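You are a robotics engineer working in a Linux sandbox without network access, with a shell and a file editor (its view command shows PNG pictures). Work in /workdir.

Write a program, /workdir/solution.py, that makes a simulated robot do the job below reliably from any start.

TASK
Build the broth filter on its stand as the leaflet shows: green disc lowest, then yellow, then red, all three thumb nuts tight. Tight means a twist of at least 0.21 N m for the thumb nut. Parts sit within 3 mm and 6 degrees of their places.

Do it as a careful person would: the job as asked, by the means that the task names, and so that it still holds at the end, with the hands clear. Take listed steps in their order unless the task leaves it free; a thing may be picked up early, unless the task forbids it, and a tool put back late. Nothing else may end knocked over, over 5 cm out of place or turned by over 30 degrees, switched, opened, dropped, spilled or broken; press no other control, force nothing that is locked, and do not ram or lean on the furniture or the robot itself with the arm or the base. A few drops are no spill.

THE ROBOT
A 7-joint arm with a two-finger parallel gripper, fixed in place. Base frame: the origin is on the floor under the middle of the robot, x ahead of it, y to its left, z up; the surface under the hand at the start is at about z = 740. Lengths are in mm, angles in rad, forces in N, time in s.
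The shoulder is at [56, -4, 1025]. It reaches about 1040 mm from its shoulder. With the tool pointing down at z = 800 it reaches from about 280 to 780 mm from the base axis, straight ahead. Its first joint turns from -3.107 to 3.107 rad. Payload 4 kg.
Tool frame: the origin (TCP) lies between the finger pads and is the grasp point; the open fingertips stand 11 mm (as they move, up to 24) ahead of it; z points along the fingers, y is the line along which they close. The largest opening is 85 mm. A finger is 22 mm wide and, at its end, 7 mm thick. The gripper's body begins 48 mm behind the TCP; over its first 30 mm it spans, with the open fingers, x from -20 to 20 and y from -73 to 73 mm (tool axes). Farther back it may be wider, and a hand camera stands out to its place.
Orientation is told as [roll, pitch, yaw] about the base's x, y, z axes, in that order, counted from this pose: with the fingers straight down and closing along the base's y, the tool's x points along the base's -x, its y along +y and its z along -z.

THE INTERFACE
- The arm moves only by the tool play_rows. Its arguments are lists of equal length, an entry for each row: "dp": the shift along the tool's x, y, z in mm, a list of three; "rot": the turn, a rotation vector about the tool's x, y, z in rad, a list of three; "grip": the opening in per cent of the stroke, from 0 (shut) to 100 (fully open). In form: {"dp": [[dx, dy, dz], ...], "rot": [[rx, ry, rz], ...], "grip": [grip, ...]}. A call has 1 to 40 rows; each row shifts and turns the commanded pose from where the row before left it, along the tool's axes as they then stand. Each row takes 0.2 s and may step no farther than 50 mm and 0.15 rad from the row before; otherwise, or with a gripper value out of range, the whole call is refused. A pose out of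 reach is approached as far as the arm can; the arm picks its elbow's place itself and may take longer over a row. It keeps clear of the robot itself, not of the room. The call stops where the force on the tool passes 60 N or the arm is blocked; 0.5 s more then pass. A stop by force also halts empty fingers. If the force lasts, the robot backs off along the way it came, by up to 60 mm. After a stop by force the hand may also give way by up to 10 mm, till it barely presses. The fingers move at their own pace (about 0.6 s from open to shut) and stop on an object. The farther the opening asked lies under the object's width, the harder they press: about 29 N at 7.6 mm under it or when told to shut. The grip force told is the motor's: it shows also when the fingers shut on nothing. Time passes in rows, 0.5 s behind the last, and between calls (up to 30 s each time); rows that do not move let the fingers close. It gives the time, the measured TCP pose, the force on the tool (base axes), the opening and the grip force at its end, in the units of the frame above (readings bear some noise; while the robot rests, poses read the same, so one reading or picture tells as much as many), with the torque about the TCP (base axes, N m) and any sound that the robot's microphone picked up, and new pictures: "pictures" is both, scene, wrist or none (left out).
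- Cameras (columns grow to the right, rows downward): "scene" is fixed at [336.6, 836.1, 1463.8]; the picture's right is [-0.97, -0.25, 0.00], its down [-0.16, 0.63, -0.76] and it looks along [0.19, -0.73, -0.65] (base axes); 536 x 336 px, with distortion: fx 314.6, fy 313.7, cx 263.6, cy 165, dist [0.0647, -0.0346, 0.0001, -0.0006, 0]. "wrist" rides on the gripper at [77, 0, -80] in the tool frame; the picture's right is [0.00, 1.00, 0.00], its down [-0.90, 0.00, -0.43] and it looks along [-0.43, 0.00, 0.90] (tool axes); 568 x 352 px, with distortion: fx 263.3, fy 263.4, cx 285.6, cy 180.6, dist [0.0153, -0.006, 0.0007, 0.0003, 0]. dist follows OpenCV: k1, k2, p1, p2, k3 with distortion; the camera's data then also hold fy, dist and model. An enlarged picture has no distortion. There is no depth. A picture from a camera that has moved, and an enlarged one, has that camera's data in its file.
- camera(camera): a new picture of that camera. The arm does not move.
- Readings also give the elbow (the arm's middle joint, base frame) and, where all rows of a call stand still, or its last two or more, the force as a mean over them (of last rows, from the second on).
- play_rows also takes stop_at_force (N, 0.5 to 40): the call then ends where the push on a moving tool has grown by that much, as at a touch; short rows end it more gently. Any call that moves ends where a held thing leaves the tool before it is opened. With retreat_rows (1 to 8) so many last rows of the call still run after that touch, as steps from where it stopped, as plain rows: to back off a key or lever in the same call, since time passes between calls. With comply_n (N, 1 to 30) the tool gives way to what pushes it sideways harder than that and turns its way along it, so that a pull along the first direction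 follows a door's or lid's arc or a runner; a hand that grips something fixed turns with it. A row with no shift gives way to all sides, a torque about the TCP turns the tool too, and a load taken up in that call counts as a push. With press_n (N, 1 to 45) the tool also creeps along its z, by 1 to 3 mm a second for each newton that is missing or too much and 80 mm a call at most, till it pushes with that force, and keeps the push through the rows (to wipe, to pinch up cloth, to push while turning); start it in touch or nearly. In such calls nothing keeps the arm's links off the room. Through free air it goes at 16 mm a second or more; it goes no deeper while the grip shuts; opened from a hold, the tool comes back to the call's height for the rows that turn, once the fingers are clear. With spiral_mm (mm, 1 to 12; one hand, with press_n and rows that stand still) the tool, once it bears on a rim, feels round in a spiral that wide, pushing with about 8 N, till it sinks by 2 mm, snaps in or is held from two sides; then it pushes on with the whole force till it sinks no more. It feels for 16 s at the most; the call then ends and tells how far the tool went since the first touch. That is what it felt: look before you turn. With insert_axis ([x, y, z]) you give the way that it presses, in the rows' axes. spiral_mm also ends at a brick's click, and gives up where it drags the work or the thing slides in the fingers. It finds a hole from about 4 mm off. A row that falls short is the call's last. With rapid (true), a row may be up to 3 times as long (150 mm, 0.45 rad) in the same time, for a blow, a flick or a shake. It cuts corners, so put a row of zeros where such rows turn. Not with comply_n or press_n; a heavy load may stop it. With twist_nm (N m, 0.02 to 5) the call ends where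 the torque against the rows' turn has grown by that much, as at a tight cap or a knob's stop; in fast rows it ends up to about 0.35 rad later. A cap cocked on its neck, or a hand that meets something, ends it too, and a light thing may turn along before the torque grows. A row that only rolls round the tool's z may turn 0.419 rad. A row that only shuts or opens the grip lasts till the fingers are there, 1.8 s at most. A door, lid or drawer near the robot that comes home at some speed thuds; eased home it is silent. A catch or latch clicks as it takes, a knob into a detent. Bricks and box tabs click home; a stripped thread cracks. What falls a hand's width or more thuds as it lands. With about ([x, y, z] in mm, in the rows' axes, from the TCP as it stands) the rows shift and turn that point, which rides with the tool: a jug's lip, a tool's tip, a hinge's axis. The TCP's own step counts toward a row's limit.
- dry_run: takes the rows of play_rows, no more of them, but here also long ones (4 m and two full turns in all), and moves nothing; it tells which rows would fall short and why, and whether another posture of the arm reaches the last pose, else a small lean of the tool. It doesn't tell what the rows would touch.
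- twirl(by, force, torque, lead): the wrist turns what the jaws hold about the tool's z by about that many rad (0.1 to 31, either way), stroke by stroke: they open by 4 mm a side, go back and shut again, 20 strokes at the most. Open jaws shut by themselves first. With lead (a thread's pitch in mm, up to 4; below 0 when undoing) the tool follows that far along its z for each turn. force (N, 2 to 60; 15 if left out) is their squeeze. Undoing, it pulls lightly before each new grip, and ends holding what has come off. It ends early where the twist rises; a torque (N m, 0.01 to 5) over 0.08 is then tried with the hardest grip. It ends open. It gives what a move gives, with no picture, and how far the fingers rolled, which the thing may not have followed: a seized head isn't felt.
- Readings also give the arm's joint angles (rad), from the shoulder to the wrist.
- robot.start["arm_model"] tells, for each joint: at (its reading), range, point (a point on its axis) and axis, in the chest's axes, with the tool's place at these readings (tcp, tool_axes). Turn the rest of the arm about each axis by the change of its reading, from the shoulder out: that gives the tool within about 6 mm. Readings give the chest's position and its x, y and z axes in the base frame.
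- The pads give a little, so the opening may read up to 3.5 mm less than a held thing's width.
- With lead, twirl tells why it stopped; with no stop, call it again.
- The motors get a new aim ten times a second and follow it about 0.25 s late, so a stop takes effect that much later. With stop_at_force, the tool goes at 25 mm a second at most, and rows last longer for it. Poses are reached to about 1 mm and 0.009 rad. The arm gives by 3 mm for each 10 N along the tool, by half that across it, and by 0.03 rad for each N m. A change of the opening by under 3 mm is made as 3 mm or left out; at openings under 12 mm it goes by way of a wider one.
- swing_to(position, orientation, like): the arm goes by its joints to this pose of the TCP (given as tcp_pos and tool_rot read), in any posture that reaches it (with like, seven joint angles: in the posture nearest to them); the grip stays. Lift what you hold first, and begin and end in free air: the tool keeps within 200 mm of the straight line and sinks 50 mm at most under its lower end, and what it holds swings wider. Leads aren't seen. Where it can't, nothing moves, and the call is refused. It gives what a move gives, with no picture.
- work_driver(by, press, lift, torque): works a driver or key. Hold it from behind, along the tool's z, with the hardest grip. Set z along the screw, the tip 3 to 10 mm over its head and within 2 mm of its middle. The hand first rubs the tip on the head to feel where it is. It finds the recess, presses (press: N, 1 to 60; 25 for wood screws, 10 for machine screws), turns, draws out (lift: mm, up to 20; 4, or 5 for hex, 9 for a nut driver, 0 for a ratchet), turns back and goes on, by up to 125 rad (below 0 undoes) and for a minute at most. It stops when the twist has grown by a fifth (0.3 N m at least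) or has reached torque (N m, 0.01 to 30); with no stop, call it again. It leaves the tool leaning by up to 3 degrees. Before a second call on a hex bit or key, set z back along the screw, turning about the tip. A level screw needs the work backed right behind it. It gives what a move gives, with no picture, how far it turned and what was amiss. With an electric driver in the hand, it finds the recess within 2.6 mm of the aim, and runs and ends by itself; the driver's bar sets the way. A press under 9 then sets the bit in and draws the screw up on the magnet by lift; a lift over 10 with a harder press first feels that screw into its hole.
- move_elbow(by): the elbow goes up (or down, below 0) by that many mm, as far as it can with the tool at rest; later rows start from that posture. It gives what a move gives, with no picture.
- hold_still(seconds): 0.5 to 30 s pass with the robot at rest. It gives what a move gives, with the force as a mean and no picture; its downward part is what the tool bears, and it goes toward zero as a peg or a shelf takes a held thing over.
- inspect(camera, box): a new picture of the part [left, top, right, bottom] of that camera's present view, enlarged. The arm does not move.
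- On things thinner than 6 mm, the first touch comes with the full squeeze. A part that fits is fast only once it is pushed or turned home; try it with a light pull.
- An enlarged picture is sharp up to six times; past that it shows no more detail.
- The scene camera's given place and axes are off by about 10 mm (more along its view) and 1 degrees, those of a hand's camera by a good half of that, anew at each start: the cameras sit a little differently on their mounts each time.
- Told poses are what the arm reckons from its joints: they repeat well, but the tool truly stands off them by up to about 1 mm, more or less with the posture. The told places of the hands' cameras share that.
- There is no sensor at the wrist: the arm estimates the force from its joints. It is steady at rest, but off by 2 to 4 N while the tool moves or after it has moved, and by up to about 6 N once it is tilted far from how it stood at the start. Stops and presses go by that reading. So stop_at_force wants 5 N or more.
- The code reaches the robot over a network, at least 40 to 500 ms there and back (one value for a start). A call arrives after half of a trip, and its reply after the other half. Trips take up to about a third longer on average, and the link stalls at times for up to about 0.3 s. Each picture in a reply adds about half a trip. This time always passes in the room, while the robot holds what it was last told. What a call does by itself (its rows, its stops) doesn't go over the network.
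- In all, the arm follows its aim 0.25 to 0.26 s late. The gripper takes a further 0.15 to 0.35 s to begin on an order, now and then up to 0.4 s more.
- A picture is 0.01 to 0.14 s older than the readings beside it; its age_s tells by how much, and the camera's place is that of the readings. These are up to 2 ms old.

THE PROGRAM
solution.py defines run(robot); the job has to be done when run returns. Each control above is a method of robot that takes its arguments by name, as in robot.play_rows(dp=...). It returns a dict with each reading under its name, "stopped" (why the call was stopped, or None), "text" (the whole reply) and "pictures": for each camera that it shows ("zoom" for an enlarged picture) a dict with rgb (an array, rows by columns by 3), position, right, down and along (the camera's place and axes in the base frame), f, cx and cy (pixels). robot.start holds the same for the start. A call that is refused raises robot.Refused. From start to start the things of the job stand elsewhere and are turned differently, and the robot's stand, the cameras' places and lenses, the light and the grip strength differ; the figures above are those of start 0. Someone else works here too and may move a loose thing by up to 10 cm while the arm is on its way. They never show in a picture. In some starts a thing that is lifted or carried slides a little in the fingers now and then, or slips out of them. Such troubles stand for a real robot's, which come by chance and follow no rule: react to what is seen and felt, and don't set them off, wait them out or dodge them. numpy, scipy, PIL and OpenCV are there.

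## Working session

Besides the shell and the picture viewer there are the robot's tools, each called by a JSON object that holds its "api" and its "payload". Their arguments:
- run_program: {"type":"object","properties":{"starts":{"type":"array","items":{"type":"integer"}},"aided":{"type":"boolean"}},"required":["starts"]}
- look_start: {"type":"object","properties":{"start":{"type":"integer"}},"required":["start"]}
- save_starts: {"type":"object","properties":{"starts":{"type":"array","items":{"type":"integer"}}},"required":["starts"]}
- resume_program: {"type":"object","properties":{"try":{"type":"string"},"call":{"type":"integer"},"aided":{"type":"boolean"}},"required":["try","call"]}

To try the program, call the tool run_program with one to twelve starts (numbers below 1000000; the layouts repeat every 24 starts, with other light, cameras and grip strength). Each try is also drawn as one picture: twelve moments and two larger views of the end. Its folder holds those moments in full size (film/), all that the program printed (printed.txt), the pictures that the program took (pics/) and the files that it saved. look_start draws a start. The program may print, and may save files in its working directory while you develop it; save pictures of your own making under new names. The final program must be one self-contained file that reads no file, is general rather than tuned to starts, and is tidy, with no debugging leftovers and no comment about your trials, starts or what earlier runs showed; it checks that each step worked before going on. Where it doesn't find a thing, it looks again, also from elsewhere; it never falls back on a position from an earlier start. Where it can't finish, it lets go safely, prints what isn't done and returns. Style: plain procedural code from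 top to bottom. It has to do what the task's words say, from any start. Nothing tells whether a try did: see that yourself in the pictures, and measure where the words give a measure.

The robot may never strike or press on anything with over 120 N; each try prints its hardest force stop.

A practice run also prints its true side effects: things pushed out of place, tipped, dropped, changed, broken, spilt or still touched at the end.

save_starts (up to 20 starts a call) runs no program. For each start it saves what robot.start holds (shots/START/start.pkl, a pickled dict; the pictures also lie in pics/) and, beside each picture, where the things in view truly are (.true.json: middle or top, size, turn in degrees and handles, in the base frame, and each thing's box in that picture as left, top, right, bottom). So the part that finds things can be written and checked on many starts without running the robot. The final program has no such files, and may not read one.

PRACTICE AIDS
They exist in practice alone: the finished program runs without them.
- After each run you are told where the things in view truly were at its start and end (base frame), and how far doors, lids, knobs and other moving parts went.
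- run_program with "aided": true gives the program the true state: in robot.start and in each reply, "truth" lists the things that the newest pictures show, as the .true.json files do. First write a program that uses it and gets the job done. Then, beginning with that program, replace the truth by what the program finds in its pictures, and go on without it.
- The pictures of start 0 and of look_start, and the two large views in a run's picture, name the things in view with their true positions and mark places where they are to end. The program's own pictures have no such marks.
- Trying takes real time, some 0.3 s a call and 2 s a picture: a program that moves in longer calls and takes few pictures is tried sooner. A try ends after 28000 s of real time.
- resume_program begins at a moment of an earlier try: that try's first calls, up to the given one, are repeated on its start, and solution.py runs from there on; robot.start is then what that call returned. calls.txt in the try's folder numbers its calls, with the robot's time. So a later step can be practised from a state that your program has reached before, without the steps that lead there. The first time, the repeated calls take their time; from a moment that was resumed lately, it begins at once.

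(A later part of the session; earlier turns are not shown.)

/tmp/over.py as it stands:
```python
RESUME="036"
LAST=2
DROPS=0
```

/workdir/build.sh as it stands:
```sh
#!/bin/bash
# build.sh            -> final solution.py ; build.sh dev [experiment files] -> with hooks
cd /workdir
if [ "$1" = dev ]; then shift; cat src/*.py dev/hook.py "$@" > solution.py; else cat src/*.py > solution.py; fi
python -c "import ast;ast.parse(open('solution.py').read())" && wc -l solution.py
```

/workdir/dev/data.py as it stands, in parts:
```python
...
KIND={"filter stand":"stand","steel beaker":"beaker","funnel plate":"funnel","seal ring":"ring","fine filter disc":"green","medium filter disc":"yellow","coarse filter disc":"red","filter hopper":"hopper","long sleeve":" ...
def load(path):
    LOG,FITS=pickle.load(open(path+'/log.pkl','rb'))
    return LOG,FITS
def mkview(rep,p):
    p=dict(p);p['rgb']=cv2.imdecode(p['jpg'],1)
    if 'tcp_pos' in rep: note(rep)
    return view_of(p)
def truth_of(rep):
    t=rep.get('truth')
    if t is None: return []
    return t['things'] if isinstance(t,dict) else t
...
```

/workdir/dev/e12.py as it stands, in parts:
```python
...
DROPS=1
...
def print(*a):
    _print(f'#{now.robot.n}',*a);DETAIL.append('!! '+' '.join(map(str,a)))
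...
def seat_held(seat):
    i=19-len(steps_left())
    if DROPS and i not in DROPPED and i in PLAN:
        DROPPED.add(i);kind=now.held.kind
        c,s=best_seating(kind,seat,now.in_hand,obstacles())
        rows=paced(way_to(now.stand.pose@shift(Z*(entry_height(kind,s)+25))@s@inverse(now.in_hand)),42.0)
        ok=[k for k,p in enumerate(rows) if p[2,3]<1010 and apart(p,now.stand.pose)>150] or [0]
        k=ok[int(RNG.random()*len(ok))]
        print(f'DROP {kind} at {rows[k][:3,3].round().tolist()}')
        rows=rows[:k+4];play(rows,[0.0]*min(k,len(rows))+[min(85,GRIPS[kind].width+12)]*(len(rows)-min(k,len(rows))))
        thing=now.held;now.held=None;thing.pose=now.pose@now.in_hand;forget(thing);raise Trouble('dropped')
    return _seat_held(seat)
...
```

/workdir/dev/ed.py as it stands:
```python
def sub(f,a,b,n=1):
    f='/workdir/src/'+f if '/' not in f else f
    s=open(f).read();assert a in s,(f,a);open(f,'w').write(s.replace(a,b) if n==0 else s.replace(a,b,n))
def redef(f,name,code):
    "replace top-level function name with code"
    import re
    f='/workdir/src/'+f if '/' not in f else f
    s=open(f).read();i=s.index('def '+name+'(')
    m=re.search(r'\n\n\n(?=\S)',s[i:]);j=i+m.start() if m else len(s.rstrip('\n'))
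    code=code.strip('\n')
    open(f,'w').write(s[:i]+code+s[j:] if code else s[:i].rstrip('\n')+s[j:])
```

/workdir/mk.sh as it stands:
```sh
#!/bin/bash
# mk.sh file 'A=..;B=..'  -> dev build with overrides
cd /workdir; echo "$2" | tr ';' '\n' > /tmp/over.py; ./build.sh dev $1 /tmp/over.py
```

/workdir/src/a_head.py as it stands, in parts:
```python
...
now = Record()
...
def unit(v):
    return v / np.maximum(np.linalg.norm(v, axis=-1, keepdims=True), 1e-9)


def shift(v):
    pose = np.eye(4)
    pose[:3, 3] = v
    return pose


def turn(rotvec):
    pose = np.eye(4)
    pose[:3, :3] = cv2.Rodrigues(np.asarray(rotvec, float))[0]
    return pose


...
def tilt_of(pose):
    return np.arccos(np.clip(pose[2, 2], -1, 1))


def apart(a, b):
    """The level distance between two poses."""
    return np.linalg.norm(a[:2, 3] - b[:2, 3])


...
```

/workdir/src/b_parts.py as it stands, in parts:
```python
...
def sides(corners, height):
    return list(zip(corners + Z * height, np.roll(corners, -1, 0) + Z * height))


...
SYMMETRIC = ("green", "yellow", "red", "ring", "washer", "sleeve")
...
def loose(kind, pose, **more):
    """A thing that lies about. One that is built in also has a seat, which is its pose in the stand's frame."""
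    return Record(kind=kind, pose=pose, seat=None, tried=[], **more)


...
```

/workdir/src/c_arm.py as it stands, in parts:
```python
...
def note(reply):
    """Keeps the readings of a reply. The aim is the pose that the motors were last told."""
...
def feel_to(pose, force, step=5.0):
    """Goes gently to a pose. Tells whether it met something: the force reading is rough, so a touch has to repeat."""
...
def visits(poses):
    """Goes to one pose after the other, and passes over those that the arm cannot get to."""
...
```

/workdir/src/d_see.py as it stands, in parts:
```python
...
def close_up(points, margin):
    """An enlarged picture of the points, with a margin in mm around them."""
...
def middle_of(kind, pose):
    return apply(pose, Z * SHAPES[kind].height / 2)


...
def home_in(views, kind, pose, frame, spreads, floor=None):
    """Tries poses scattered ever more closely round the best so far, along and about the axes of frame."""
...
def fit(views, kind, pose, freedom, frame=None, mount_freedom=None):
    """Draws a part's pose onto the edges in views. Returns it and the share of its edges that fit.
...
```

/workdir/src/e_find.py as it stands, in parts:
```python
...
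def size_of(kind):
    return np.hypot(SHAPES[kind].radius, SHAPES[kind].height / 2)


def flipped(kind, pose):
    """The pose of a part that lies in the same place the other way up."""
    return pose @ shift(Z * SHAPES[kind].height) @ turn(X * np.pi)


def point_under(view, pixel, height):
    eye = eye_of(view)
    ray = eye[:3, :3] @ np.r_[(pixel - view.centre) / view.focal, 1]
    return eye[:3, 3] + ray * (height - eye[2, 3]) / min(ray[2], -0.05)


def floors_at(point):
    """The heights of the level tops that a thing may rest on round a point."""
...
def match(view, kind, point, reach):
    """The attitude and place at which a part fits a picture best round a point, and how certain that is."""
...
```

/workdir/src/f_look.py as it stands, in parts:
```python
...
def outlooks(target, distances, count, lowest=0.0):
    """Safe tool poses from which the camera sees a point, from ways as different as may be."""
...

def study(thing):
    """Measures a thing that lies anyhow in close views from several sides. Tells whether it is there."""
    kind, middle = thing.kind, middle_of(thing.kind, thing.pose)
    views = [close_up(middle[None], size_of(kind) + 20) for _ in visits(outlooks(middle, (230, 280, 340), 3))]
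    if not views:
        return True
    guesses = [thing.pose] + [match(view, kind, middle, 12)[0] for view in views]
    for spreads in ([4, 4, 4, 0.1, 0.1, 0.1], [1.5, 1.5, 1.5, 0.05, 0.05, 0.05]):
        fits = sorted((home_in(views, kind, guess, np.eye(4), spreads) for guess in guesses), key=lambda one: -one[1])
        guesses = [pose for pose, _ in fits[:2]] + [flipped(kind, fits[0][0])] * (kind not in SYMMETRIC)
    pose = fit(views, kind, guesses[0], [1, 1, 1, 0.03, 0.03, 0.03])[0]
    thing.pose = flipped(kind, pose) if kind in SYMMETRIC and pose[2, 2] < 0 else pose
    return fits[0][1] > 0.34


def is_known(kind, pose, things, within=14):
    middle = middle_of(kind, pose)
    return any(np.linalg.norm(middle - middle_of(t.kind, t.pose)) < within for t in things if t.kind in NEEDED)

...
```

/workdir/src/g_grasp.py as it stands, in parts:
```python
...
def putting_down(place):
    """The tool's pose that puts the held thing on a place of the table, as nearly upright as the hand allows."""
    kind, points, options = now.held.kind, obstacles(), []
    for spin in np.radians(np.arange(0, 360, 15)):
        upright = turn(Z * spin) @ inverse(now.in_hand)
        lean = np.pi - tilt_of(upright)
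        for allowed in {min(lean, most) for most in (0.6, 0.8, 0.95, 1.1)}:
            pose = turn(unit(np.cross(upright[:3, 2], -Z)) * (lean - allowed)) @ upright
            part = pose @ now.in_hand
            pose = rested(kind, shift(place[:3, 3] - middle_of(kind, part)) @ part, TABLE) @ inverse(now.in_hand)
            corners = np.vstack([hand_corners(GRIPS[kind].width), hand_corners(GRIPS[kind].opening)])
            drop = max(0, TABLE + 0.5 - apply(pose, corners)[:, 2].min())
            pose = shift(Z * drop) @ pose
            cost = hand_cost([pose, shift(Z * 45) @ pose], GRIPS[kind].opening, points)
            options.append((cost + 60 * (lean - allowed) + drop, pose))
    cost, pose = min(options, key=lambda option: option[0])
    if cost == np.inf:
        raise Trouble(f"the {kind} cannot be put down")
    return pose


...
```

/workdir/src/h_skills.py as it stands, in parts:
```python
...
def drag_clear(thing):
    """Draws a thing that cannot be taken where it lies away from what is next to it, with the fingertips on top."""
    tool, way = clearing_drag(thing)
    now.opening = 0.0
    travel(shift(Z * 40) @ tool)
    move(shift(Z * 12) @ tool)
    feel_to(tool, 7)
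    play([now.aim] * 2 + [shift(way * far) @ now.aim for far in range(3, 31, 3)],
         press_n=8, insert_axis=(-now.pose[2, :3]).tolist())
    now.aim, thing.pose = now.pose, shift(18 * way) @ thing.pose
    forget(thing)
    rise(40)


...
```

```bash
cd /workdir && cat > dev/t_study.py <<'EOF'
# replay study() from logs: python dev/t_study.py 'RUN*'
exec(open('/workdir/dev/data.py').read())
import time,re,os
now.doubt=1.5
for path in sorted(glob.glob('/workdir/runs/'+sys.argv[1])):
    if not os.path.exists(path+'/log.pkl'): continue
    LOG,FITS=load(path);C=pickle.load(open(path+'/ckpt.pkl','rb'));L=open(path+'/detail.txt').read().split('\n')
    for i,l in enumerate(L):
        if l.startswith('   study'):
            kind=l.split()[1];n=int(re.match(r'\s+fit#(\d+)',L[i-1]).group(1)) if 'fit#' in L[i-1] else None
            if n is None or len(sys.argv)>2 and kind not in sys.argv[2:]: continue
            vars(now).update(pickle.loads(C[max([k for k in C if k<=n] or [min(C)])])[1]);now.slopes=[]
            f=[f for f in FITS if f[0]==n and f[1]==kind][-1];mid=middle_of(kind,f[3])
            conf=[c for c in FITS if c[1]=='conf' and c[2]==kind and c[0]<n and np.linalg.norm(middle_of(kind,c[3])-mid)<30]
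            V=[];T=[]
            for m,name,kw,rep,pics in LOG:
                if 'tcp_pos' in rep: note(rep)
                if pics and n-7<=m<=n and name=='inspect': V.append(mkview(rep,list(pics.values())[-1]));T=truth_of(rep) or T
            V=V[-3:];it=iter(V);outlooks=lambda *a:V;visits=lambda a:a;close_up=lambda *a:next(it)
            t=loose(kind,conf[-1][3] if conf else f[2]);t0=time.time();ok=study(t)
            T=[u for u in T if KIND.get(u['name'])==kind and np.linalg.norm(u['centre']-mid)<45]
            print(path[14:],n,kind,ok,'was',mid.round(1),round(np.degrees(tilt_of(f[3]))),'now',middle_of(kind,t.pose).round(1),round(np.degrees(tilt_of(t.pose))),'true',[(u['centre'],u['tilt']) for u in T[:1]],'%.1fs'%(time.time()-t0))
EOF
cat > /tmp/e.py <<'EOF'
exec(open('/workdir/dev/ed.py').read())
redef('f_look.py','study','''
def study(thing):
    """Measures a thing that lies anyhow in close views from several sides. Tells whether it is there."""
    kind, middle = thing.kind, middle_of(thing.kind, thing.pose)
    views = [close_up(middle[None], size_of(kind) + 20) for _ in visits(outlooks(middle, (230, 280, 340), 3))]
    if not views:
        return True
    guesses = [thing.pose] + [match(view, kind, middle, 12)[0] for view in views]
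    for spreads in ([4, 4, 4, 0.1, 0.1, 0.1], [1.5, 1.5, 1.5, 0.05, 0.05, 0.05]):
        fits = sorted((home_in(views, kind, guess, np.eye(4), spreads) for guess in guesses), key=lambda one: -one[1])
        guesses = [pose for pose, _ in fits[:2]] + [flipped(kind, fits[0][0])] * (kind not in SYMMETRIC)
    pose, score = fit(views, kind, guesses[0], [1, 1, 1, 0.03, 0.03, 0.03])[0], fits[0][1]
    level = [home_in(views, kind, levelled(kind, guess), np.eye(4), [3, 3, 0, 0, 0, 0.08], floor)
             for guess in guesses + [thing.pose] for floor in floors_at(middle)]
    pose, score = max([(pose, score - 0.04)] + level, key=lambda one: one[1])
    thing.pose = flipped(kind, pose) if kind in SYMMETRIC and pose[2, 2] < -0.01 else pose
    return score > 0.3
''')
sub('e_find.py','''def point_under(''','''def levelled(kind, pose):
    """A pose turned about the part's middle till its axis is upright or level, whichever is nearer."""
    middle, excess = middle_of(kind, pose), tilt_of(pose) - np.round(tilt_of(pose) / (np.pi / 2)) * np.pi / 2
    return shift(middle) @ turn(unit(np.cross(pose[:3, 2], Z)) * excess) @ shift(-middle) @ pose


def point_under(''')
sub('h_skills.py','''    feel_to(tool, 7)
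''','''    feel_to(shift(-Z * 6) @ tool, 7)
''')
EOF
python /tmp/e.py; (python dev/t_study.py '036_start1[57]' > /tmp/a.txt 2>&1 & (python dev/t_study.py '036_start[36]'; python dev/t_study.py '036_start1[14]'; python dev/t_study.py '038*') > /tmp/b.txt 2>&1; wait); cat /tmp/a.txt /tmp/b.txt
```

```text
036_start15 179 sleeve True was [386.4 344.5 753.6] 82 now [386.7 344.8 749. ] 90 true [([386.0, 342.0, 748.0], 90)] 3.5s
036_start15 204 sleeve True was [385.  342.1 748. ] 89 now [385.  342.1 749. ] 90 true [([386.0, 342.0, 748.0], 90)] 3.5s
036_start15 228 sleeve True was [385.  341.9 748.7] 88 now [385.3 341.5 752.1] 83 true [([386.0, 342.0, 748.0], 90)] 3.6s
036_start15 253 sleeve True was [383.9 338.3 752.1] 81 now [384.5 340.4 749. ] 90 true [([386.0, 342.0, 748.0], 90)] 3.7s
036_start15 278 sleeve True was [384.5 340.  754.1] 103 now [384.8 339.6 749. ] 90 true [([386.0, 342.0, 748.0], 90)] 3.9s
036_start15 303 sleeve True was [385.5 341.1 752.1] 98 now [387.4 344.6 749. ] 90 true [([386.0, 342.0, 748.0], 90)] 3.4s
036_start15 326 sleeve True was [387.2 341.8 742. ] 82 now [385.4 341.8 749. ] 90 true [([386.0, 342.0, 748.0], 90)] 3.6s
036_start15 350 sleeve True was [387.3 341.6 741.2] 81 now [383.9 339.  749. ] 90 true [([386.0, 342.0, 748.0], 90)] 3.7s
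036_start15 374 sleeve True was [387.2 341.7 741.8] 81 now [385.1 341.8 749. ] 90 true [([386.0, 342.0, 748.0], 90)] 3.7s
036_start15 399 sleeve True was [384.2 338.8 751.8] 81 now [384.2 339.1 749. ] 90 true [([386.0, 342.0, 748.0], 90)] 3.6s
036_start3 373 nut True was [634.4 -85.5 746.7] 8 now [635.3 -85.1 748. ] 0 true [] 5.0s
036_start6 392 washer True was [592.2 206.8 748.8] 90 now [592.2 206.8 748.9] 90 true [] 4.9s
036_start6 513 washer True was [542.6 283.  751.3] 94 now [542.6 283.  751.3] 86 true [([543.0, 282.0, 750.0], 90)] 3.8s
036_start11 313 washer True was [ 637.5 -106.7  750.6] 60 now [ 637.5 -106.7  750.6] 60 true [([636.0, -107.0, 751.0], 61)] 4.4s
036_start11 443 nut True was [756.7  37.6 750.8] 43 now [756.7  37.6 750.7] 42 true [] 5.2s
036_start11 537 nut True was [557.2   8.8 745.2] 6 now [557.9   9.4 748. ] 180 true [] 5.1s
036_start14 330 hopper True was [648.1 230.2 768.1] 180 now [648.  230.2 769. ] 180 true [([630.0, 227.0, 769.0], 180)] 8.2s
036_start14 354 hopper True was [655.2 238.5 768. ] 180 now [655.  238.5 769. ] 180 true [] 8.2s
036_start14 395 hopper True was [200.6 698.5 767.6] 180 now [200.5 698.6 769. ] 180 true [([213.0, 713.0, 769.0], 180)] 8.0s
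036_start14 426 hopper True was [261.5 567.1 768.1] 180 now [261.5 567.  769. ] 180 true [([244.0, 576.0, 769.0], 180)] 8.2s
036_start14 447 hopper True was [259.5 564.5 768.1] 180 now [259.5 564.5 769. ] 180 true [] 8.3s
036_start14 701 hopper True was [258.5 564.1 767.9] 180 now [258.4 564.4 769. ] 180 true [] 8.7s
036_start14 736 hopper True was [200.9 593.8 767.1] 180 now [200.7 593.8 769. ] 180 true [([215.0, 606.0, 769.0], 180)] 7.8s
036_start14 768 hopper True was [228.8 612.4 767.3] 180 now [228.7 612.3 769. ] 180 true [([229.0, 593.0, 769.0], 180)] 7.9s
036_start14 789 hopper True was [221.8 621.3 766.9] 180 now [221.8 621.  769. ] 180 true [([221.0, 602.0, 769.0], 180)] 8.1s
036_start14 809 hopper True was [222.9 618.5 767. ] 180 now [222.7 618.3 769. ] 180 true [([225.0, 600.0, 769.0], 180)] 8.4s
036_start14 829 hopper True was [231.3 627.5 767. ] 180 now [231.2 627.4 769. ] 180 true [] 8.7s
038_start15 228 sleeve True was [384.2 338.2 752.8] 99 now [385.1 341.7 749. ] 90 true [([386.0, 342.0, 748.0], 90)] 3.5s
038_start15 253 sleeve True was [385.6 338.9 746.7] 90 now [385.2 338.9 749. ] 90 true [([386.0, 339.0, 748.0], 90)] 3.5s
038_start15 279 sleeve True was [386.8 310.7 746.6] 88 now [386.9 310.6 749. ] 90 true [([387.0, 310.0, 748.0], 90)] 3.4s
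038_start15 334 sleeve True was [386.7 310.5 747.4] 91 now [386.8 310.6 749. ] 90 true [([387.0, 310.0, 748.0], 90)] 3.3s
```

```bash
cd /workdir && cat > /tmp/e.py <<'EOF'
exec(open('/workdir/dev/ed.py').read())
sub('g_grasp.py','for most in (0.6, 0.8, 0.95, 1.1)}','for most in (0.6, 0.8, 0.95, 1.1, 1.25, 1.4)}')
sub('/workdir/dev/e12.py',"ok=[k for k,p in enumerate(rows) if p[2,3]<1010 and apart(p,now.stand.pose)>150] or [0]","anywhere=RNG.random()<0.3;ok=[k for k,p in enumerate(rows) if apart(p,now.stand.pose)>(95 if anywhere else 150) and (anywhere or p[2,3]<1010)] or [0]")
EOF
python /tmp/e.py; ./mk.sh dev/e12.py 'DROPS=2'; free -m | head -2; du -sh runs
```

```text
2254 solution.py
               total        used        free      shared  buff/cache   available
Mem:            3984         387        3142          13         691        3597
3.7G	runs
```

{"api": "run_program", "payload": {"starts": [2,8,9,10,12,13,16,18,19,20], "aided": true}}

```text
start 2: the program ran to its end; ended at 1690 s after 685 calls; force stops 0; side effects: none; picture: runs/039_start2/film.png
truly, at the start (base frame, mm): filter stand middle [409.0, 392.0, 874.0], turned -45.0 degrees; steel beaker middle [363.0, 614.0, 781.0], turned 92.0 degrees; funnel plate middle [468.0, 192.0, 753.0], turned -45.0 degrees; seal ring middle [318.0, 262.0, 749.0], turned 86.0 degrees; fine filter disc middle [102.0, 673.0, 753.0], turned -45.0 degrees; seal ring middle [308.0, 748.0, 749.0], turned 166.0 degrees; medium filter disc middle [130.0, 538.0, 753.0], turned -92.0 degrees; seal ring middle [11.0, 594.0, 749.0], turned -30.0 degrees; coarse filter disc middle [203.0, 414.0, 753.0], turned -163.0 degrees; seal ring middle [305.0, 507.0, 749.0], turned 140.0 degrees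; filter hopper middle [600.0, 321.0, 769.0], turned -44.0 degrees; long sleeve middle [631.0, 61.0, 794.0], turned -44.0 degrees; thick washer middle [849.0, 155.0, 744.0], turned 96.0 degrees; long sleeve middle [669.0, 100.0, 794.0], turned -44.0 degrees; thick washer middle [710.0, 18.0, 744.0], turned 132.0 degrees; long sleeve middle [708.0, 140.0, 794.0], turned -44.0 degrees
truly, at the end (base frame, mm): filter stand middle [409.0, 388.0, 874.0], turned -47.0 degrees; steel beaker middle [397.0, 378.0, 799.0], turned 134.0 degrees; funnel plate middle [379.0, 384.0, 862.0], turned 73.0 degrees; seal ring middle [397.0, 379.0, 876.0], turned 119.0 degrees; seal ring middle [397.0, 379.0, 963.0], turned -158.0 degrees; seal ring middle [397.0, 379.0, 934.0], turned -57.0 degrees; coarse filter disc middle [397.0, 379.0, 949.0], turned 170.0 degrees; seal ring middle [397.0, 380.0, 905.0], turned 55.0 degrees; filter hopper middle [411.0, 391.0, 993.0], turned -47.0 degrees; thick washer middle [414.0, 303.0, 990.0], turned -122.0 degrees; long sleeve middle [325.0, 400.0, 806.0], turned -121.0 degrees; thick washer middle [453.0, 429.0, 990.0], turned 78.0 degrees; long sleeve middle [414.0, 304.0, 806.0], turned 177.0 degrees; thick washer middle [325.0, 401.0, 990.0], turned -51.0 degrees; thumb nut middle [453.0, 430.0, 1002.0], turned -41.0 degrees; thumb nut middle [414.0, 304.0, 1002.0], turned 129.0 degrees
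#280 DROP hopper at [556.0, 336.0, 856.0]
#281 hopper: the hopper is not in the fingers; trying again.
#376 washer: the washer did not go down to its seat; trying again.
#447 DROP nut at [509.0, 51.0, 952.0]
#448 nut: the nut is not in the fingers; trying again.
#681 DONE
#685 cpu 170 calls 686

start 8: the program ran to its end; ended at 1335 s after 590 calls; force stops 0; side effects: none; picture: runs/039_start8/film.png
truly, at the start (base frame, mm): filter stand middle [415.0, 357.0, 874.0], turned -54.0 degrees; steel beaker middle [228.0, 430.0, 781.0], turned -113.0 degrees; funnel plate middle [468.0, 122.0, 753.0], turned -45.0 degrees; seal ring middle [323.0, 203.0, 749.0], turned 176.0 degrees; fine filter disc middle [125.0, 617.0, 753.0], turned -48.0 degrees; seal ring middle [184.0, 528.0, 749.0], turned -45.0 degrees; medium filter disc middle [93.0, 457.0, 753.0], turned 142.0 degrees; seal ring middle [25.0, 541.0, 749.0], turned -37.0 degrees; coarse filter disc middle [496.0, 578.0, 753.0], turned 91.0 degrees; seal ring middle [439.0, 696.0, 749.0], turned -74.0 degrees; filter hopper middle [594.0, 253.0, 769.0], turned -41.0 degrees; long sleeve middle [635.0, -11.0, 794.0], turned -49.0 degrees; thick washer middle [740.0, 191.0, 744.0], turned 116.0 degrees; long sleeve middle [676.0, 24.0, 794.0], turned -49.0 degrees; thick washer middle [627.0, -92.0, 744.0], turned -27.0 degrees; long sleeve middle [718.0, 60.0, 794.0], turned -49.0 degrees
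truly, at the end (base frame, mm): filter stand middle [412.0, 359.0, 874.0], turned -55.0 degrees; steel beaker middle [400.0, 351.0, 799.0], turned -81.0 degrees; funnel plate middle [383.0, 359.0, 862.0], turned 64.0 degrees; seal ring middle [401.0, 351.0, 876.0], turned 171.0 degrees; fine filter disc middle [401.0, 350.0, 891.0], turned 82.0 degrees; seal ring middle [401.0, 350.0, 934.0], turned -112.0 degrees; medium filter disc middle [401.0, 350.0, 920.0], turned 146.0 degrees; seal ring middle [401.0, 351.0, 905.0], turned -23.0 degrees; coarse filter disc middle [401.0, 350.0, 949.0], turned 85.0 degrees; seal ring middle [401.0, 350.0, 963.0], turned -156.0 degrees; filter hopper middle [416.0, 361.0, 993.0], turned -56.0 degrees; thick washer middle [406.0, 274.0, 990.0], turned -23.0 degrees; long sleeve middle [332.0, 383.0, 806.0], turned -135.0 degrees; thick washer middle [332.0, 382.0, 990.0], turned -151.0 degrees; thick washer middle [463.0, 393.0, 991.0], turned 24.0 degrees; thumb nut middle [331.0, 383.0, 1002.0], turned 121.0 degrees
#130 DROP beaker at [229.0, 431.0, 955.0]
#131 beaker: the beaker is not in the fingers; trying again.
#212 DROP green at [126.0, 618.0, 989.0]
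#213 green: the green is not in the fingers; trying again.
#588 DONE
#590 cpu 137 calls 591

start 9: the program ran to its end; ended at 2573 s after 1301 calls; force stops 0; side effects: none; picture: runs/039_start9/film.png
truly, at the start (base frame, mm): filter stand middle [400.0, 274.0, 874.0], turned 135.0 degrees; steel beaker middle [454.0, 544.0, 781.0], turned 96.0 degrees; funnel plate middle [515.0, 90.0, 753.0], turned -46.0 degrees; seal ring middle [205.0, 308.0, 749.0], turned -39.0 degrees; fine filter disc middle [154.0, 572.0, 753.0], turned -50.0 degrees; seal ring middle [288.0, 444.0, 749.0], turned -74.0 degrees; medium filter disc middle [142.0, 404.0, 753.0], turned 71.0 degrees; seal ring middle [43.0, 502.0, 749.0], turned -51.0 degrees; coarse filter disc middle [495.0, 402.0, 753.0], turned 80.0 degrees; seal ring middle [344.0, 699.0, 749.0], turned 101.0 degrees; filter hopper middle [619.0, 220.0, 769.0], turned -40.0 degrees; long sleeve middle [675.0, -35.0, 794.0], turned -44.0 degrees; thick washer middle [843.0, 46.0, 744.0], turned -139.0 degrees; long sleeve middle [713.0, 4.0, 794.0], turned -44.0 degrees; thick washer middle [578.0, -50.0, 744.0], turned -169.0 degrees; long sleeve middle [751.0, 44.0, 794.0], turned -44.0 degrees
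truly, at the end (base frame, mm): filter stand middle [400.0, 274.0, 874.0], turned 135.0 degrees; steel beaker middle [411.0, 285.0, 799.0], turned -30.0 degrees; funnel plate middle [406.0, 304.0, 862.0], turned 15.0 degrees; seal ring middle [410.0, 286.0, 876.0], turned -126.0 degrees; fine filter disc middle [410.0, 286.0, 891.0], turned -55.0 degrees; seal ring middle [410.0, 285.0, 905.0], turned -149.0 degrees; medium filter disc middle [410.0, 286.0, 920.0], turned 36.0 degrees; seal ring middle [411.0, 285.0, 934.0], turned -104.0 degrees; coarse filter disc middle [411.0, 285.0, 949.0], turned 85.0 degrees; seal ring middle [411.0, 285.0, 963.0], turned 43.0 degrees; filter hopper middle [509.0, 353.0, 778.0], turned -31.0 degrees; thick washer middle [843.0, 46.0, 744.0], turned -139.0 degrees; long sleeve middle [484.0, 265.0, 806.0], turned 58.0 degrees; thick washer middle [578.0, -50.0, 744.0], turned -169.0 degrees; long sleeve middle [391.0, 358.0, 806.0], turned -31.0 degrees; thick washer middle [749.0, 137.0, 744.0], turned 180.0 degrees
#184 DROP green at [154.0, 571.0, 1032.0]
#185 green: the green is not in the fingers; trying again.
#302 DROP hopper at [508.0, 289.0, 1147.0]
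#303 hopper: the hopper is not in the fingers; trying again.
#422 hopper: no hopper was found; trying again.
#529 hopper: no hopper was found; trying again.
#641 hopper: no hopper was found; trying again.
#751 hopper: no hopper was found; trying again.
#862 hopper: no hopper was found; trying again.
#971 hopper: no hopper was found; trying again.
#1078 hopper: no hopper was found; trying again.
#1188 hopper: no hopper was found; trying again.
#1298 hopper: no hopper was found; trying again.
#1298 STOPPED no hopper was found
#1301 cpu 1112 calls 1302

start 10: the program ran to its end; ended at 2777 s after 1808 calls; force stops 0; side effects: none; picture: runs/039_start10/film.png
truly, at the start (base frame, mm): filter stand middle [443.0, 341.0, 874.0], turned -46.0 degrees; steel beaker middle [329.0, 534.0, 781.0], turned 160.0 degrees; funnel plate middle [486.0, 91.0, 753.0], turned -41.0 degrees; seal ring middle [261.0, 263.0, 749.0], turned -90.0 degrees; fine filter disc middle [142.0, 558.0, 753.0], turned -42.0 degrees; seal ring middle [216.0, 488.0, 749.0], turned -45.0 degrees; medium filter disc middle [125.0, 405.0, 753.0], turned -65.0 degrees; seal ring middle [34.0, 473.0, 749.0], turned -46.0 degrees; coarse filter disc middle [295.0, 419.0, 753.0], turned -127.0 degrees; seal ring middle [293.0, 657.0, 749.0], turned 45.0 degrees; filter hopper middle [601.0, 213.0, 769.0], turned -50.0 degrees; long sleeve middle [683.0, -17.0, 794.0], turned -46.0 degrees; thick washer middle [516.0, -36.0, 744.0], turned -48.0 degrees; long sleeve middle [723.0, 21.0, 794.0], turned -46.0 degrees; thick washer middle [644.0, -86.0, 744.0], turned 165.0 degrees; long sleeve middle [762.0, 59.0, 794.0], turned -46.0 degrees
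truly, at the end (base frame, mm): filter stand middle [443.0, 341.0, 874.0], turned -46.0 degrees; steel beaker middle [433.0, 331.0, 799.0], turned 85.0 degrees; funnel plate middle [446.0, 345.0, 862.0], turned -46.0 degrees; seal ring middle [431.0, 332.0, 876.0], turned -158.0 degrees; fine filter disc middle [430.0, 332.0, 891.0], turned -39.0 degrees; seal ring middle [428.0, 334.0, 934.0], turned -80.0 degrees; seal ring middle [430.0, 333.0, 905.0], turned -35.0 degrees; coarse filter disc middle [428.0, 335.0, 949.0], turned -171.0 degrees; seal ring middle [427.0, 335.0, 963.0], turned 72.0 degrees; filter hopper middle [257.0, 539.0, 769.0], turned 0.0 degrees; long sleeve middle [487.0, 383.0, 806.0], turned 55.0 degrees; thick washer middle [516.0, -36.0, 744.0], turned -48.0 degrees; long sleeve middle [359.0, 352.0, 806.0], turned -142.0 degrees; thick washer middle [644.0, -86.0, 744.0], turned 165.0 degrees; long sleeve middle [450.0, 257.0, 806.0], turned 155.0 degrees; thick washer middle [722.0, -102.0, 744.0], turned 30.0 degrees
#340 DROP yellow at [125.0, 407.0, 824.0]
#341 yellow: the yellow is not in the fingers; trying again.
#407 DROP ring at [284.0, 598.0, 908.0]
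#408 ring: the ring is not in the fingers; trying again.
#437 ring: the ring is not seen on its seat; trying again.
#604 ring: no ring was found; trying again.
#761 ring: no ring was found; trying again.
#916 ring: no ring was found; trying again.
#1067 ring: no ring was found; trying again.
#1134 hopper: the hopper did not go down to its seat; trying again.
#1302 ring: no ring was found; trying again.
#1455 ring: no ring was found; trying again.
#1607 ring: no ring was found; trying again.
#1674 hopper: the hopper did not go down to its seat; trying again.
#1804 ring: what looked like the ring is none; trying again.
#1804 STOPPED what looked like the ring is none
#1808 cpu 961 calls 1809

start 12: the program ran to its end; ended at 1600 s after 615 calls; force stops 0; side effects: none; picture: runs/039_start12/film.png
truly, at the start (base frame, mm): filter stand middle [530.0, -176.0, 874.0], turned 77.0 degrees; steel beaker middle [374.0, -262.0, 781.0], turned 178.0 degrees; funnel plate middle [345.0, -401.0, 753.0], turned -92.0 degrees; seal ring middle [334.0, -163.0, 749.0], turned -173.0 degrees; fine filter disc middle [475.0, 193.0, 753.0], turned -102.0 degrees; seal ring middle [448.0, 92.0, 749.0], turned -90.0 degrees; medium filter disc middle [336.0, 66.0, 753.0], turned 145.0 degrees; seal ring middle [370.0, 221.0, 749.0], turned -83.0 degrees; coarse filter disc middle [501.0, -12.0, 753.0], turned -174.0 degrees; seal ring middle [724.0, -38.0, 749.0], turned 85.0 degrees; filter hopper middle [524.0, -389.0, 769.0], turned -165.0 degrees; long sleeve middle [383.0, -613.0, 794.0], turned -90.0 degrees; thick washer middle [594.0, -541.0, 744.0], turned 7.0 degrees; long sleeve middle [438.0, -613.0, 794.0], turned -90.0 degrees; thick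 washer middle [341.0, -664.0, 744.0], turned -75.0 degrees; long sleeve middle [493.0, -613.0, 794.0], turned -90.0 degrees
truly, at the end (base frame, mm): filter stand middle [516.0, -179.0, 874.0], turned 75.0 degrees; steel beaker middle [531.0, -183.0, 799.0], turned -157.0 degrees; funnel plate middle [544.0, -169.0, 862.0], turned -45.0 degrees; seal ring middle [531.0, -184.0, 963.0], turned -150.0 degrees; fine filter disc middle [531.0, -183.0, 891.0], turned -27.0 degrees; seal ring middle [530.0, -183.0, 905.0], turned -123.0 degrees; medium filter disc middle [530.0, -183.0, 920.0], turned 1.0 degrees; seal ring middle [530.0, -183.0, 876.0], turned -175.0 degrees; coarse filter disc middle [530.0, -184.0, 949.0], turned 132.0 degrees; seal ring middle [530.0, -184.0, 934.0], turned 90.0 degrees; filter hopper middle [536.0, -202.0, 993.0], turned -165.0 degrees; long sleeve middle [457.0, -163.0, 806.0], turned 19.0 degrees; thick washer middle [584.0, -129.0, 991.0], turned -134.0 degrees; long sleeve middle [551.0, -256.0, 806.0], turned -32.0 degrees; thick washer middle [550.0, -257.0, 990.0], turned 177.0 degrees; long sleeve middle [584.0, -129.0, 806.0], turned -81.0 degrees
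#154 DROP ring at [327.0, -202.0, 873.0]
#155 ring: the ring is not in the fingers; trying again.
#299 DROP hopper at [490.0, -401.0, 981.0]
#300 hopper: the hopper is not in the fingers; trying again.
#425 nut: the nut is not on its rod; trying again.
#613 DONE
#615 cpu 171 calls 616

start 13: the program ran to its end; ended at 1661 s after 595 calls; force stops 0; side effects: none; picture: runs/039_start13/film.png
truly, at the start (base frame, mm): filter stand middle [381.0, 331.0, 874.0], turned -45.0 degrees; steel beaker middle [247.0, 413.0, 781.0], turned 149.0 degrees; funnel plate middle [477.0, 109.0, 753.0], turned -47.0 degrees; seal ring middle [261.0, 242.0, 749.0], turned -140.0 degrees; fine filter disc middle [379.0, 536.0, 753.0], turned -46.0 degrees; seal ring middle [174.0, 501.0, 749.0], turned -33.0 degrees; medium filter disc middle [103.0, 420.0, 753.0], turned -53.0 degrees; seal ring middle [17.0, 521.0, 749.0], turned -154.0 degrees; coarse filter disc middle [417.0, 674.0, 753.0], turned 149.0 degrees; seal ring middle [310.0, 617.0, 749.0], turned -60.0 degrees; filter hopper middle [577.0, 256.0, 769.0], turned -147.0 degrees; long sleeve middle [634.0, -21.0, 794.0], turned -45.0 degrees; thick washer middle [365.0, 80.0, 744.0], turned 42.0 degrees; long sleeve middle [672.0, 18.0, 794.0], turned -45.0 degrees; thick washer middle [572.0, -28.0, 744.0], turned -108.0 degrees; long sleeve middle [711.0, 57.0, 794.0], turned -45.0 degrees
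truly, at the end (base frame, mm): filter stand middle [380.0, 327.0, 874.0], turned -48.0 degrees; steel beaker middle [368.0, 317.0, 799.0], turned -179.0 degrees; funnel plate middle [351.0, 322.0, 862.0], turned 72.0 degrees; seal ring middle [370.0, 316.0, 876.0], turned -100.0 degrees; seal ring middle [371.0, 317.0, 905.0], turned -80.0 degrees; seal ring middle [370.0, 317.0, 934.0], turned -173.0 degrees; coarse filter disc middle [369.0, 317.0, 949.0], turned 90.0 degrees; seal ring middle [369.0, 317.0, 963.0], turned -60.0 degrees; filter hopper middle [373.0, 299.0, 994.0], turned -168.0 degrees; long sleeve middle [425.0, 367.0, 806.0], turned -43.0 degrees; thick washer middle [426.0, 368.0, 990.0], turned 74.0 degrees; long sleeve middle [296.0, 339.0, 806.0], turned -124.0 degrees; thick washer middle [463.0, 68.0, 744.0], turned -170.0 degrees; long sleeve middle [385.0, 242.0, 806.0], turned -53.0 degrees; thick washer middle [297.0, 340.0, 991.0], turned -13.0 degrees; thumb nut middle [385.0, 242.0, 1003.0], turned 146.0 degrees
#286 DROP hopper at [529.0, 291.0, 939.0]
#287 hopper: the hopper is not in the fingers; trying again.
#426 DROP washer at [460.0, 126.0, 1009.0]
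#427 washer: the washer is not in the fingers; trying again.
#593 DONE
#595 cpu 193 calls 596

start 16: the program ran to its end; ended at 1486 s after 655 calls; force stops 0; side effects: none; picture: runs/039_start16/film.png
truly, at the start (base frame, mm): filter stand middle [409.0, 347.0, 874.0], turned 48.0 degrees; steel beaker middle [366.0, 587.0, 781.0], turned 26.0 degrees; funnel plate middle [446.0, 128.0, 753.0], turned -46.0 degrees; seal ring middle [217.0, 380.0, 749.0], turned 24.0 degrees; fine filter disc middle [150.0, 567.0, 753.0], turned -50.0 degrees; seal ring middle [293.0, 486.0, 749.0], turned -85.0 degrees; medium filter disc middle [97.0, 423.0, 753.0], turned -61.0 degrees; seal ring middle [25.0, 517.0, 749.0], turned -39.0 degrees; coarse filter disc middle [293.0, 216.0, 753.0], turned -138.0 degrees; seal ring middle [244.0, 732.0, 749.0], turned -48.0 degrees; filter hopper middle [576.0, 233.0, 769.0], turned -42.0 degrees; long sleeve middle [642.0, -41.0, 794.0], turned -34.0 degrees; thick washer middle [529.0, -46.0, 744.0], turned 27.0 degrees; long sleeve middle [673.0, 4.0, 794.0], turned -34.0 degrees; thick washer middle [788.0, -1.0, 744.0], turned -92.0 degrees; long sleeve middle [703.0, 50.0, 794.0], turned -34.0 degrees
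truly, at the end (base frame, mm): filter stand middle [409.0, 346.0, 874.0], turned 47.0 degrees; steel beaker middle [421.0, 336.0, 799.0], turned -95.0 degrees; funnel plate middle [405.0, 350.0, 862.0], turned 48.0 degrees; seal ring middle [421.0, 336.0, 963.0], turned -21.0 degrees; fine filter disc middle [420.0, 338.0, 891.0], turned -53.0 degrees; seal ring middle [420.0, 338.0, 905.0], turned -148.0 degrees; medium filter disc middle [420.0, 337.0, 920.0], turned -76.0 degrees; seal ring middle [420.0, 338.0, 876.0], turned 9.0 degrees; coarse filter disc middle [421.0, 337.0, 949.0], turned 180.0 degrees; seal ring middle [421.0, 337.0, 934.0], turned -5.0 degrees; filter hopper middle [439.0, 341.0, 994.0], turned -72.0 degrees; long sleeve middle [364.0, 388.0, 806.0], turned -119.0 degrees; thick washer middle [364.0, 387.0, 991.0], turned 133.0 degrees; long sleeve middle [403.0, 262.0, 806.0], turned 52.0 degrees; thick washer middle [493.0, 359.0, 991.0], turned 153.0 degrees; long sleeve middle [492.0, 358.0, 806.0], turned 142.0 degrees
#127 beaker: the beaker is not where it was; trying again.
#182 DROP ring at [254.0, 373.0, 958.0]
#183 ring: the ring is not in the fingers; trying again.
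#342 DROP ring at [230.0, 415.0, 909.0]
#343 ring: the ring is not in the fingers; trying again.
#653 DONE
#655 cpu 156 calls 656

start 18: the program ran to its end; ended at 1540 s after 874 calls; force stops 0; side effects: none; picture: runs/039_start18/film.png
truly, at the start (base frame, mm): filter stand middle [318.0, 495.0, 874.0], turned 137.0 degrees; steel beaker middle [428.0, 662.0, 781.0], turned 52.0 degrees; funnel plate middle [422.0, 168.0, 753.0], turned -39.0 degrees; seal ring middle [225.0, 360.0, 749.0], turned -117.0 degrees; fine filter disc middle [85.0, 637.0, 753.0], turned -38.0 degrees; seal ring middle [142.0, 544.0, 749.0], turned -36.0 degrees; medium filter disc middle [108.0, 433.0, 753.0], turned -50.0 degrees; seal ring middle [4.0, 494.0, 749.0], turned 128.0 degrees; coarse filter disc middle [312.0, 273.0, 753.0], turned 146.0 degrees; seal ring middle [310.0, 705.0, 749.0], turned -141.0 degrees; filter hopper middle [566.0, 289.0, 769.0], turned -55.0 degrees; long sleeve middle [598.0, 14.0, 794.0], turned -45.0 degrees; thick washer middle [678.0, 5.0, 744.0], turned -179.0 degrees; long sleeve middle [637.0, 53.0, 794.0], turned -45.0 degrees; thick washer middle [565.0, 45.0, 756.0], turned -78.0 degrees; long sleeve middle [676.0, 92.0, 794.0], turned -45.0 degrees
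truly, at the end (base frame, mm): filter stand middle [318.0, 495.0, 874.0], turned 137.0 degrees; steel beaker middle [328.0, 506.0, 799.0], turned -157.0 degrees; funnel plate middle [322.0, 525.0, 862.0], turned 17.0 degrees; seal ring middle [328.0, 506.0, 876.0], turned -59.0 degrees; seal ring middle [330.0, 505.0, 963.0], turned -56.0 degrees; seal ring middle [330.0, 506.0, 934.0], turned 76.0 degrees; coarse filter disc middle [330.0, 506.0, 948.0], turned 144.0 degrees; seal ring middle [329.0, 505.0, 905.0], turned 150.0 degrees; filter hopper middle [323.0, 523.0, 993.0], turned 17.0 degrees; long sleeve middle [277.0, 450.0, 806.0], turned -113.0 degrees; thick washer middle [678.0, 5.0, 744.0], turned -179.0 degrees; long sleeve middle [403.0, 488.0, 806.0], turned 53.0 degrees; thick washer middle [564.0, 45.0, 756.0], turned -78.0 degrees; long sleeve middle [305.0, 578.0, 806.0], turned 10.0 degrees; thick washer middle [452.0, 412.0, 744.0], turned 6.0 degrees; thumb nut middle [486.0, 47.0, 748.0], turned 107.0 degrees
#132 beaker: there is no clear way for the arm; trying again.
#136 beaker: the beaker is not in the fingers; trying again.
#351 beaker: no beaker was found; trying again.
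#625 DROP ring at [41.0, 494.0, 950.0]
#626 ring: the ring is not in the fingers; trying again.
#637 ring: the ring is not in the fingers; trying again.
#755 washer: the washer cannot be reached as it lies; trying again.
#767 washer: the washer cannot be reached as it lies; trying again.
#781 washer: the washer cannot be reached as it lies; trying again.
#794 washer: the washer cannot be reached as it lies; trying again.
#805 washer: the washer cannot be reached as it lies; trying again.
#818 washer: the washer cannot be reached as it lies; trying again.
#832 washer: the washer cannot be reached as it lies; trying again.
#845 washer: the washer cannot be reached as it lies; trying again.
#858 washer: the washer cannot be reached as it lies; trying again.
#871 washer: the washer cannot be reached as it lies; trying again.
#871 STOPPED the washer cannot be reached as it lies
#874 cpu 326 calls 875

start 19: the program ran to its end; ended at 3037 s after 1989 calls; force stops 1, the hardest at 60 N; side effects: none; picture: runs/039_start19/film.png
truly, at the start (base frame, mm): filter stand middle [498.0, 346.0, 874.0], turned -131.0 degrees; steel beaker middle [383.0, 716.0, 781.0], turned 116.0 degrees; funnel plate middle [552.0, 131.0, 753.0], turned -45.0 degrees; seal ring middle [356.0, 223.0, 749.0], turned 77.0 degrees; fine filter disc middle [290.0, 614.0, 753.0], turned -130.0 degrees; seal ring middle [360.0, 495.0, 749.0], turned 156.0 degrees; medium filter disc middle [190.0, 461.0, 753.0], turned -26.0 degrees; seal ring middle [116.0, 572.0, 749.0], turned -61.0 degrees; coarse filter disc middle [259.0, 363.0, 753.0], turned 169.0 degrees; seal ring middle [496.0, 637.0, 749.0], turned -131.0 degrees; filter hopper middle [671.0, 252.0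, 769.0], turned -37.0 degrees; long sleeve middle [704.0, -21.0, 794.0], turned -45.0 degrees; thick washer middle [750.0, 92.0, 756.0], turned -66.0 degrees; long sleeve middle [743.0, 18.0, 794.0], turned -45.0 degrees; thick washer middle [827.0, 171.0, 744.0], turned 83.0 degrees; long sleeve middle [782.0, 57.0, 794.0], turned -45.0 degrees
truly, at the end (base frame, mm): filter stand middle [498.0, 346.0, 874.0], turned -131.0 degrees; steel beaker middle [488.0, 357.0, 799.0], turned -136.0 degrees; funnel plate middle [500.0, 343.0, 862.0], turned -131.0 degrees; seal ring middle [485.0, 356.0, 876.0], turned 67.0 degrees; fine filter disc middle [484.0, 355.0, 891.0], turned 180.0 degrees; seal ring middle [482.0, 354.0, 934.0], turned 106.0 degrees; medium filter disc middle [483.0, 354.0, 920.0], turned -75.0 degrees; seal ring middle [484.0, 355.0, 905.0], turned -130.0 degrees; coarse filter disc middle [247.0, 371.0, 753.0], turned 166.0 degrees; seal ring middle [316.0, 504.0, 749.0], turned -72.0 degrees; filter hopper middle [671.0, 252.0, 769.0], turned -37.0 degrees; long sleeve middle [544.0, 306.0, 807.0], turned 29.0 degrees; thick washer middle [750.0, 92.0, 756.0], turned -66.0 degrees; thick washer middle [827.0, 171.0, 744.0], turned 83.0 degrees; long sleeve middle [415.0, 332.0, 806.0], turned 162.0 degrees; thick washer middle [693.0, -91.0, 744.0], turned 158.0 degrees
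#150 funnel: the funnel is not where it was; trying again.
#279 ring: the ring is not seen on its seat; trying again.
#326 ring: the ring is not seen on its seat; trying again.
#382 ring: the ring did not go down to its seat; trying again.
#564 yellow: no yellow was found; trying again.
#722 yellow: no yellow was found; trying again.
#880 yellow: no yellow was found; trying again.
#1038 yellow: no yellow was found; trying again.
#1196 yellow: no yellow was found; trying again.
#1354 yellow: no yellow was found; trying again.
#1512 yellow: no yellow was found; trying again.
#1670 yellow: no yellow was found; trying again.
#1828 yellow: no yellow was found; trying again.
#1986 yellow: no yellow was found; trying again.
#1986 STOPPED no yellow was found
#1989 cpu 1184 calls 1990

start 20: the program ran to its end; ended at 2859 s after 1829 calls; force stops 0; side effects: bf seal2 on the floor; picture: runs/039_start20/film.png
truly, at the start (base frame, mm): filter stand middle [430.0, 381.0, 874.0], turned -45.0 degrees; steel beaker middle [498.0, 576.0, 781.0], turned 90.0 degrees; funnel plate middle [451.0, 126.0, 753.0], turned 62.0 degrees; seal ring middle [309.0, 262.0, 749.0], turned 79.0 degrees; fine filter disc middle [226.0, 622.0, 753.0], turned 45.0 degrees; seal ring middle [234.0, 370.0, 749.0], turned 128.0 degrees; medium filter disc middle [153.0, 487.0, 753.0], turned -76.0 degrees; seal ring middle [52.0, 573.0, 749.0], turned -15.0 degrees; coarse filter disc middle [336.0, 544.0, 753.0], turned 138.0 degrees; seal ring middle [321.0, 715.0, 749.0], turned -145.0 degrees; filter hopper middle [632.0, 278.0, 769.0], turned -43.0 degrees; long sleeve middle [669.0, 14.0, 794.0], turned -45.0 degrees; thick washer middle [664.0, -89.0, 744.0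], turned -166.0 degrees; long sleeve middle [708.0, 53.0, 794.0], turned -45.0 degrees; thick washer middle [589.0, -6.0, 744.0], turned 41.0 degrees; long sleeve middle [747.0, 92.0, 794.0], turned -45.0 degrees
truly, at the end (base frame, mm): filter stand middle [430.0, 381.0, 874.0], turned -45.0 degrees; steel beaker middle [419.0, 371.0, 799.0], turned 3.0 degrees; funnel plate middle [424.0, 352.0, 862.0], turned -165.0 degrees; seal ring middle [420.0, 370.0, 876.0], turned 92.0 degrees; fine filter disc middle [421.0, 370.0, 891.0], turned 82.0 degrees; seal ring middle [422.0, 370.0, 905.0], turned 100.0 degrees; seal ring middle [309.0, 34.0, 9.0], turned 108.0 degrees; coarse filter disc middle [422.0, 369.0, 949.0], turned 126.0 degrees; seal ring middle [423.0, 369.0, 934.0], turned -108.0 degrees; filter hopper middle [632.0, 278.0, 769.0], turned -43.0 degrees; long sleeve middle [473.0, 424.0, 806.0], turned -119.0 degrees; thick washer middle [664.0, -89.0, 744.0], turned -166.0 degrees; long sleeve middle [345.0, 389.0, 806.0], turned -119.0 degrees; thick washer middle [589.0, -6.0, 744.0], turned 41.0 degrees; long sleeve middle [438.0, 297.0, 806.0], turned 159.0 degrees; thick washer middle [663.0, 58.0, 756.0], turned -152.0 degrees
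#265 red: the red did not go down to its seat; trying again.
#341 DROP ring at [251.0, 244.0, 985.0]
#342 ring: the ring is not in the fingers; trying again.
#503 ring: no ring was found; trying again.
#669 ring: no ring was found; trying again.
#840 ring: no ring was found; trying again.
#1006 ring: no ring was found; trying again.
#1167 ring: no ring was found; trying again.
#1335 ring: no ring was found; trying again.
#1497 ring: no ring was found; trying again.
#1658 ring: no ring was found; trying again.
#1824 ring: no ring was found; trying again.
#1824 STOPPED no ring was found
#1827 cpu 975 calls 1828
```

```bash
cd /workdir
grep -E "^==" runs/039_start19/detail.txt | head -14 | tr '\n' ' '; awk '/#268 /{p=1} p{print} /#284 /{exit}' runs/039_start19/detail.txt | awk '!/fit#/ || NR%1==0' | grep -v "fit#269\|fit#270" | cut -c1-190 | tail -24
```

```text
== 0 call 59 t 130.1 == 1 call 77 t 170.6 == 2 call 96 t 214.0 == 3 call 116 t 253.2 == 4 call 146 t 303.8 == 4 call 154 t 315.3 == 5 call 188 t 397.3 == 6 call 204 t 422.2 == 7 call 220 t 446.0 == 8 call 236 t 472.4 == 9 call 254 t 499.8 == 9 call 297 t 588.4 == 9 call 346 t 692.8 == 8 call 412 t 840.6    #1887 t2887.8 play_rows n11  p[637.2, 361.0, 1034.4] F[0.4, -0.7, -1.5] g20.1 q3=-0.136 stops so far: 1, the hardest at 60 N
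   #1895 t2898.8 play_rows n12  p[309.6, 208.2, 1043.9] F[0.4, -0.8, 1.6] g20.1 q3=-0.223 stops so far: 1, the hardest at 60 N
   #1903 t2910.3 play_rows n13  p[456.2, 539.5, 1035.1] F[0.8, -1.3, 0.0] g20.1 q3=-0.293 stops so far: 1, the hardest at 60 N
   #1911 t2921.5 play_rows n13  p[628.8, 179.0, 1034.9] F[1.0, 0.1, -1.6] g20.1 q3=-0.129 stops so far: 1, the hardest at 60 N
   #1919 t2933.4 play_rows n16  p[272.8, 531.2, 1034.4] F[0.0, -0.6, 0.8] g20.1 q3=-0.415 stops so far: 1, the hardest at 60 N
   #1927 t2942.3 swing_to n0  p[272.2, 531.4, 1034.5] F[0.3, -2.8, -0.5] g20.1 q3=-0.024 stops so far: 1, the hardest at 60 N
   #1928 t2946.3 play_rows n17  p[425.1, -0.2, 1035.1] F[-0.1, -0.8, -0.2] g20.1 q3=0.469 stops so far: 1, the hardest at 60 N
   #1936 t2957.2 swing_to n0  p[425.3, 0.6, 1035.7] F[0.3, -0.9, -0.3] g20.1 q3=0.047 stops so far: 1, the hardest at 60 N
   #1937 t2960.6 play_rows n14  p[92.0, 326.3, 1035.8] F[1.3, -1.0, 1.5] g20.1 q3=-0.559 stops so far: 1, the hardest at 60 N
   #1945 t2970.4 swing_to n0  p[92.3, 326.1, 1035.0] F[-0.4, -0.8, 1.4] g20.1 q3=-0.038 stops so far: 1, the hardest at 60 N
   #1946 t2974.7 play_rows n18  p[625.7, -0.3, 1035.0] F[0.9, 0.0, 0.6] g20.1 q3=0.623 stops so far: 1, the hardest at 60 N
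   #1954 t2984.7 swing_to n0  p[625.6, 0.8, 1034.8] F[1.3, -2.1, -0.1] g20.1 q3=0.009 stops so far: 1, the hardest at 60 N
   #1955 t2989.3 play_rows n19  p[428.5, 670.7, 1005.5] F[0.8, -0.7, 0.4] g20.1 q3=-0.195 stops so far: 1, the hardest at 60 N
   #1962 t2997.6 play_rows n10  p[95.1, 524.9, 1035.6] F[1.6, -0.7, 1.1] g20.1 q3=-0.412 stops so far: 1, the hardest at 60 N
   #1970 t3007.0 swing_to n0  p[95.3, 525.9, 1035.7] F[0.0, -0.8, 0.6] g20.1 q3=-0.037 stops so far: 1, the hardest at 60 N
   #1971 t3009.8 play_rows n7  p[257.7, 658.3, 1005.9] F[1.9, -0.6, 2.1] g20.1 q3=0.009 stops so far: 1, the hardest at 60 N
   fit#1972 yellow q0.36 e0.33 at [175.5, 905.1, 740.0] moved [-1.2, -0.3, 0.0] turn [0.0, 0.0, 0.0]
   #1979 t3023.7 play_rows n26  p[630.7, -69.8, 1006.0] F[-1.4, -0.1, -1.3] g20.1 q3=0.88 stops so far: 1, the hardest at 60 N
!! yellow: no yellow was found; trying again.
!! STOPPED no yellow was found
   #1987 t3031.6 play_rows n1  p[630.3, -69.3, 1026.5] F[-1.5, -1.6, -1.4] g20.1 q3=0.883 stops so far: 1, the hardest at 60 N
   #1988 t3034.7 swing_to n0  p[630.8, -69.7, 1026.7] F[-0.6, -1.6, -1.0] g20.1 q3=0.031 stops so far: 1, the hardest at 60 N
   #1989 t3037.4 play_rows n10  p[486.2, -51.4, 1140.3] F[0.5, -0.2, 0.0] g20.1 q3=-0.112 stops so far: 1, the hardest at 60 N
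!! cpu 1184 calls 1990
```

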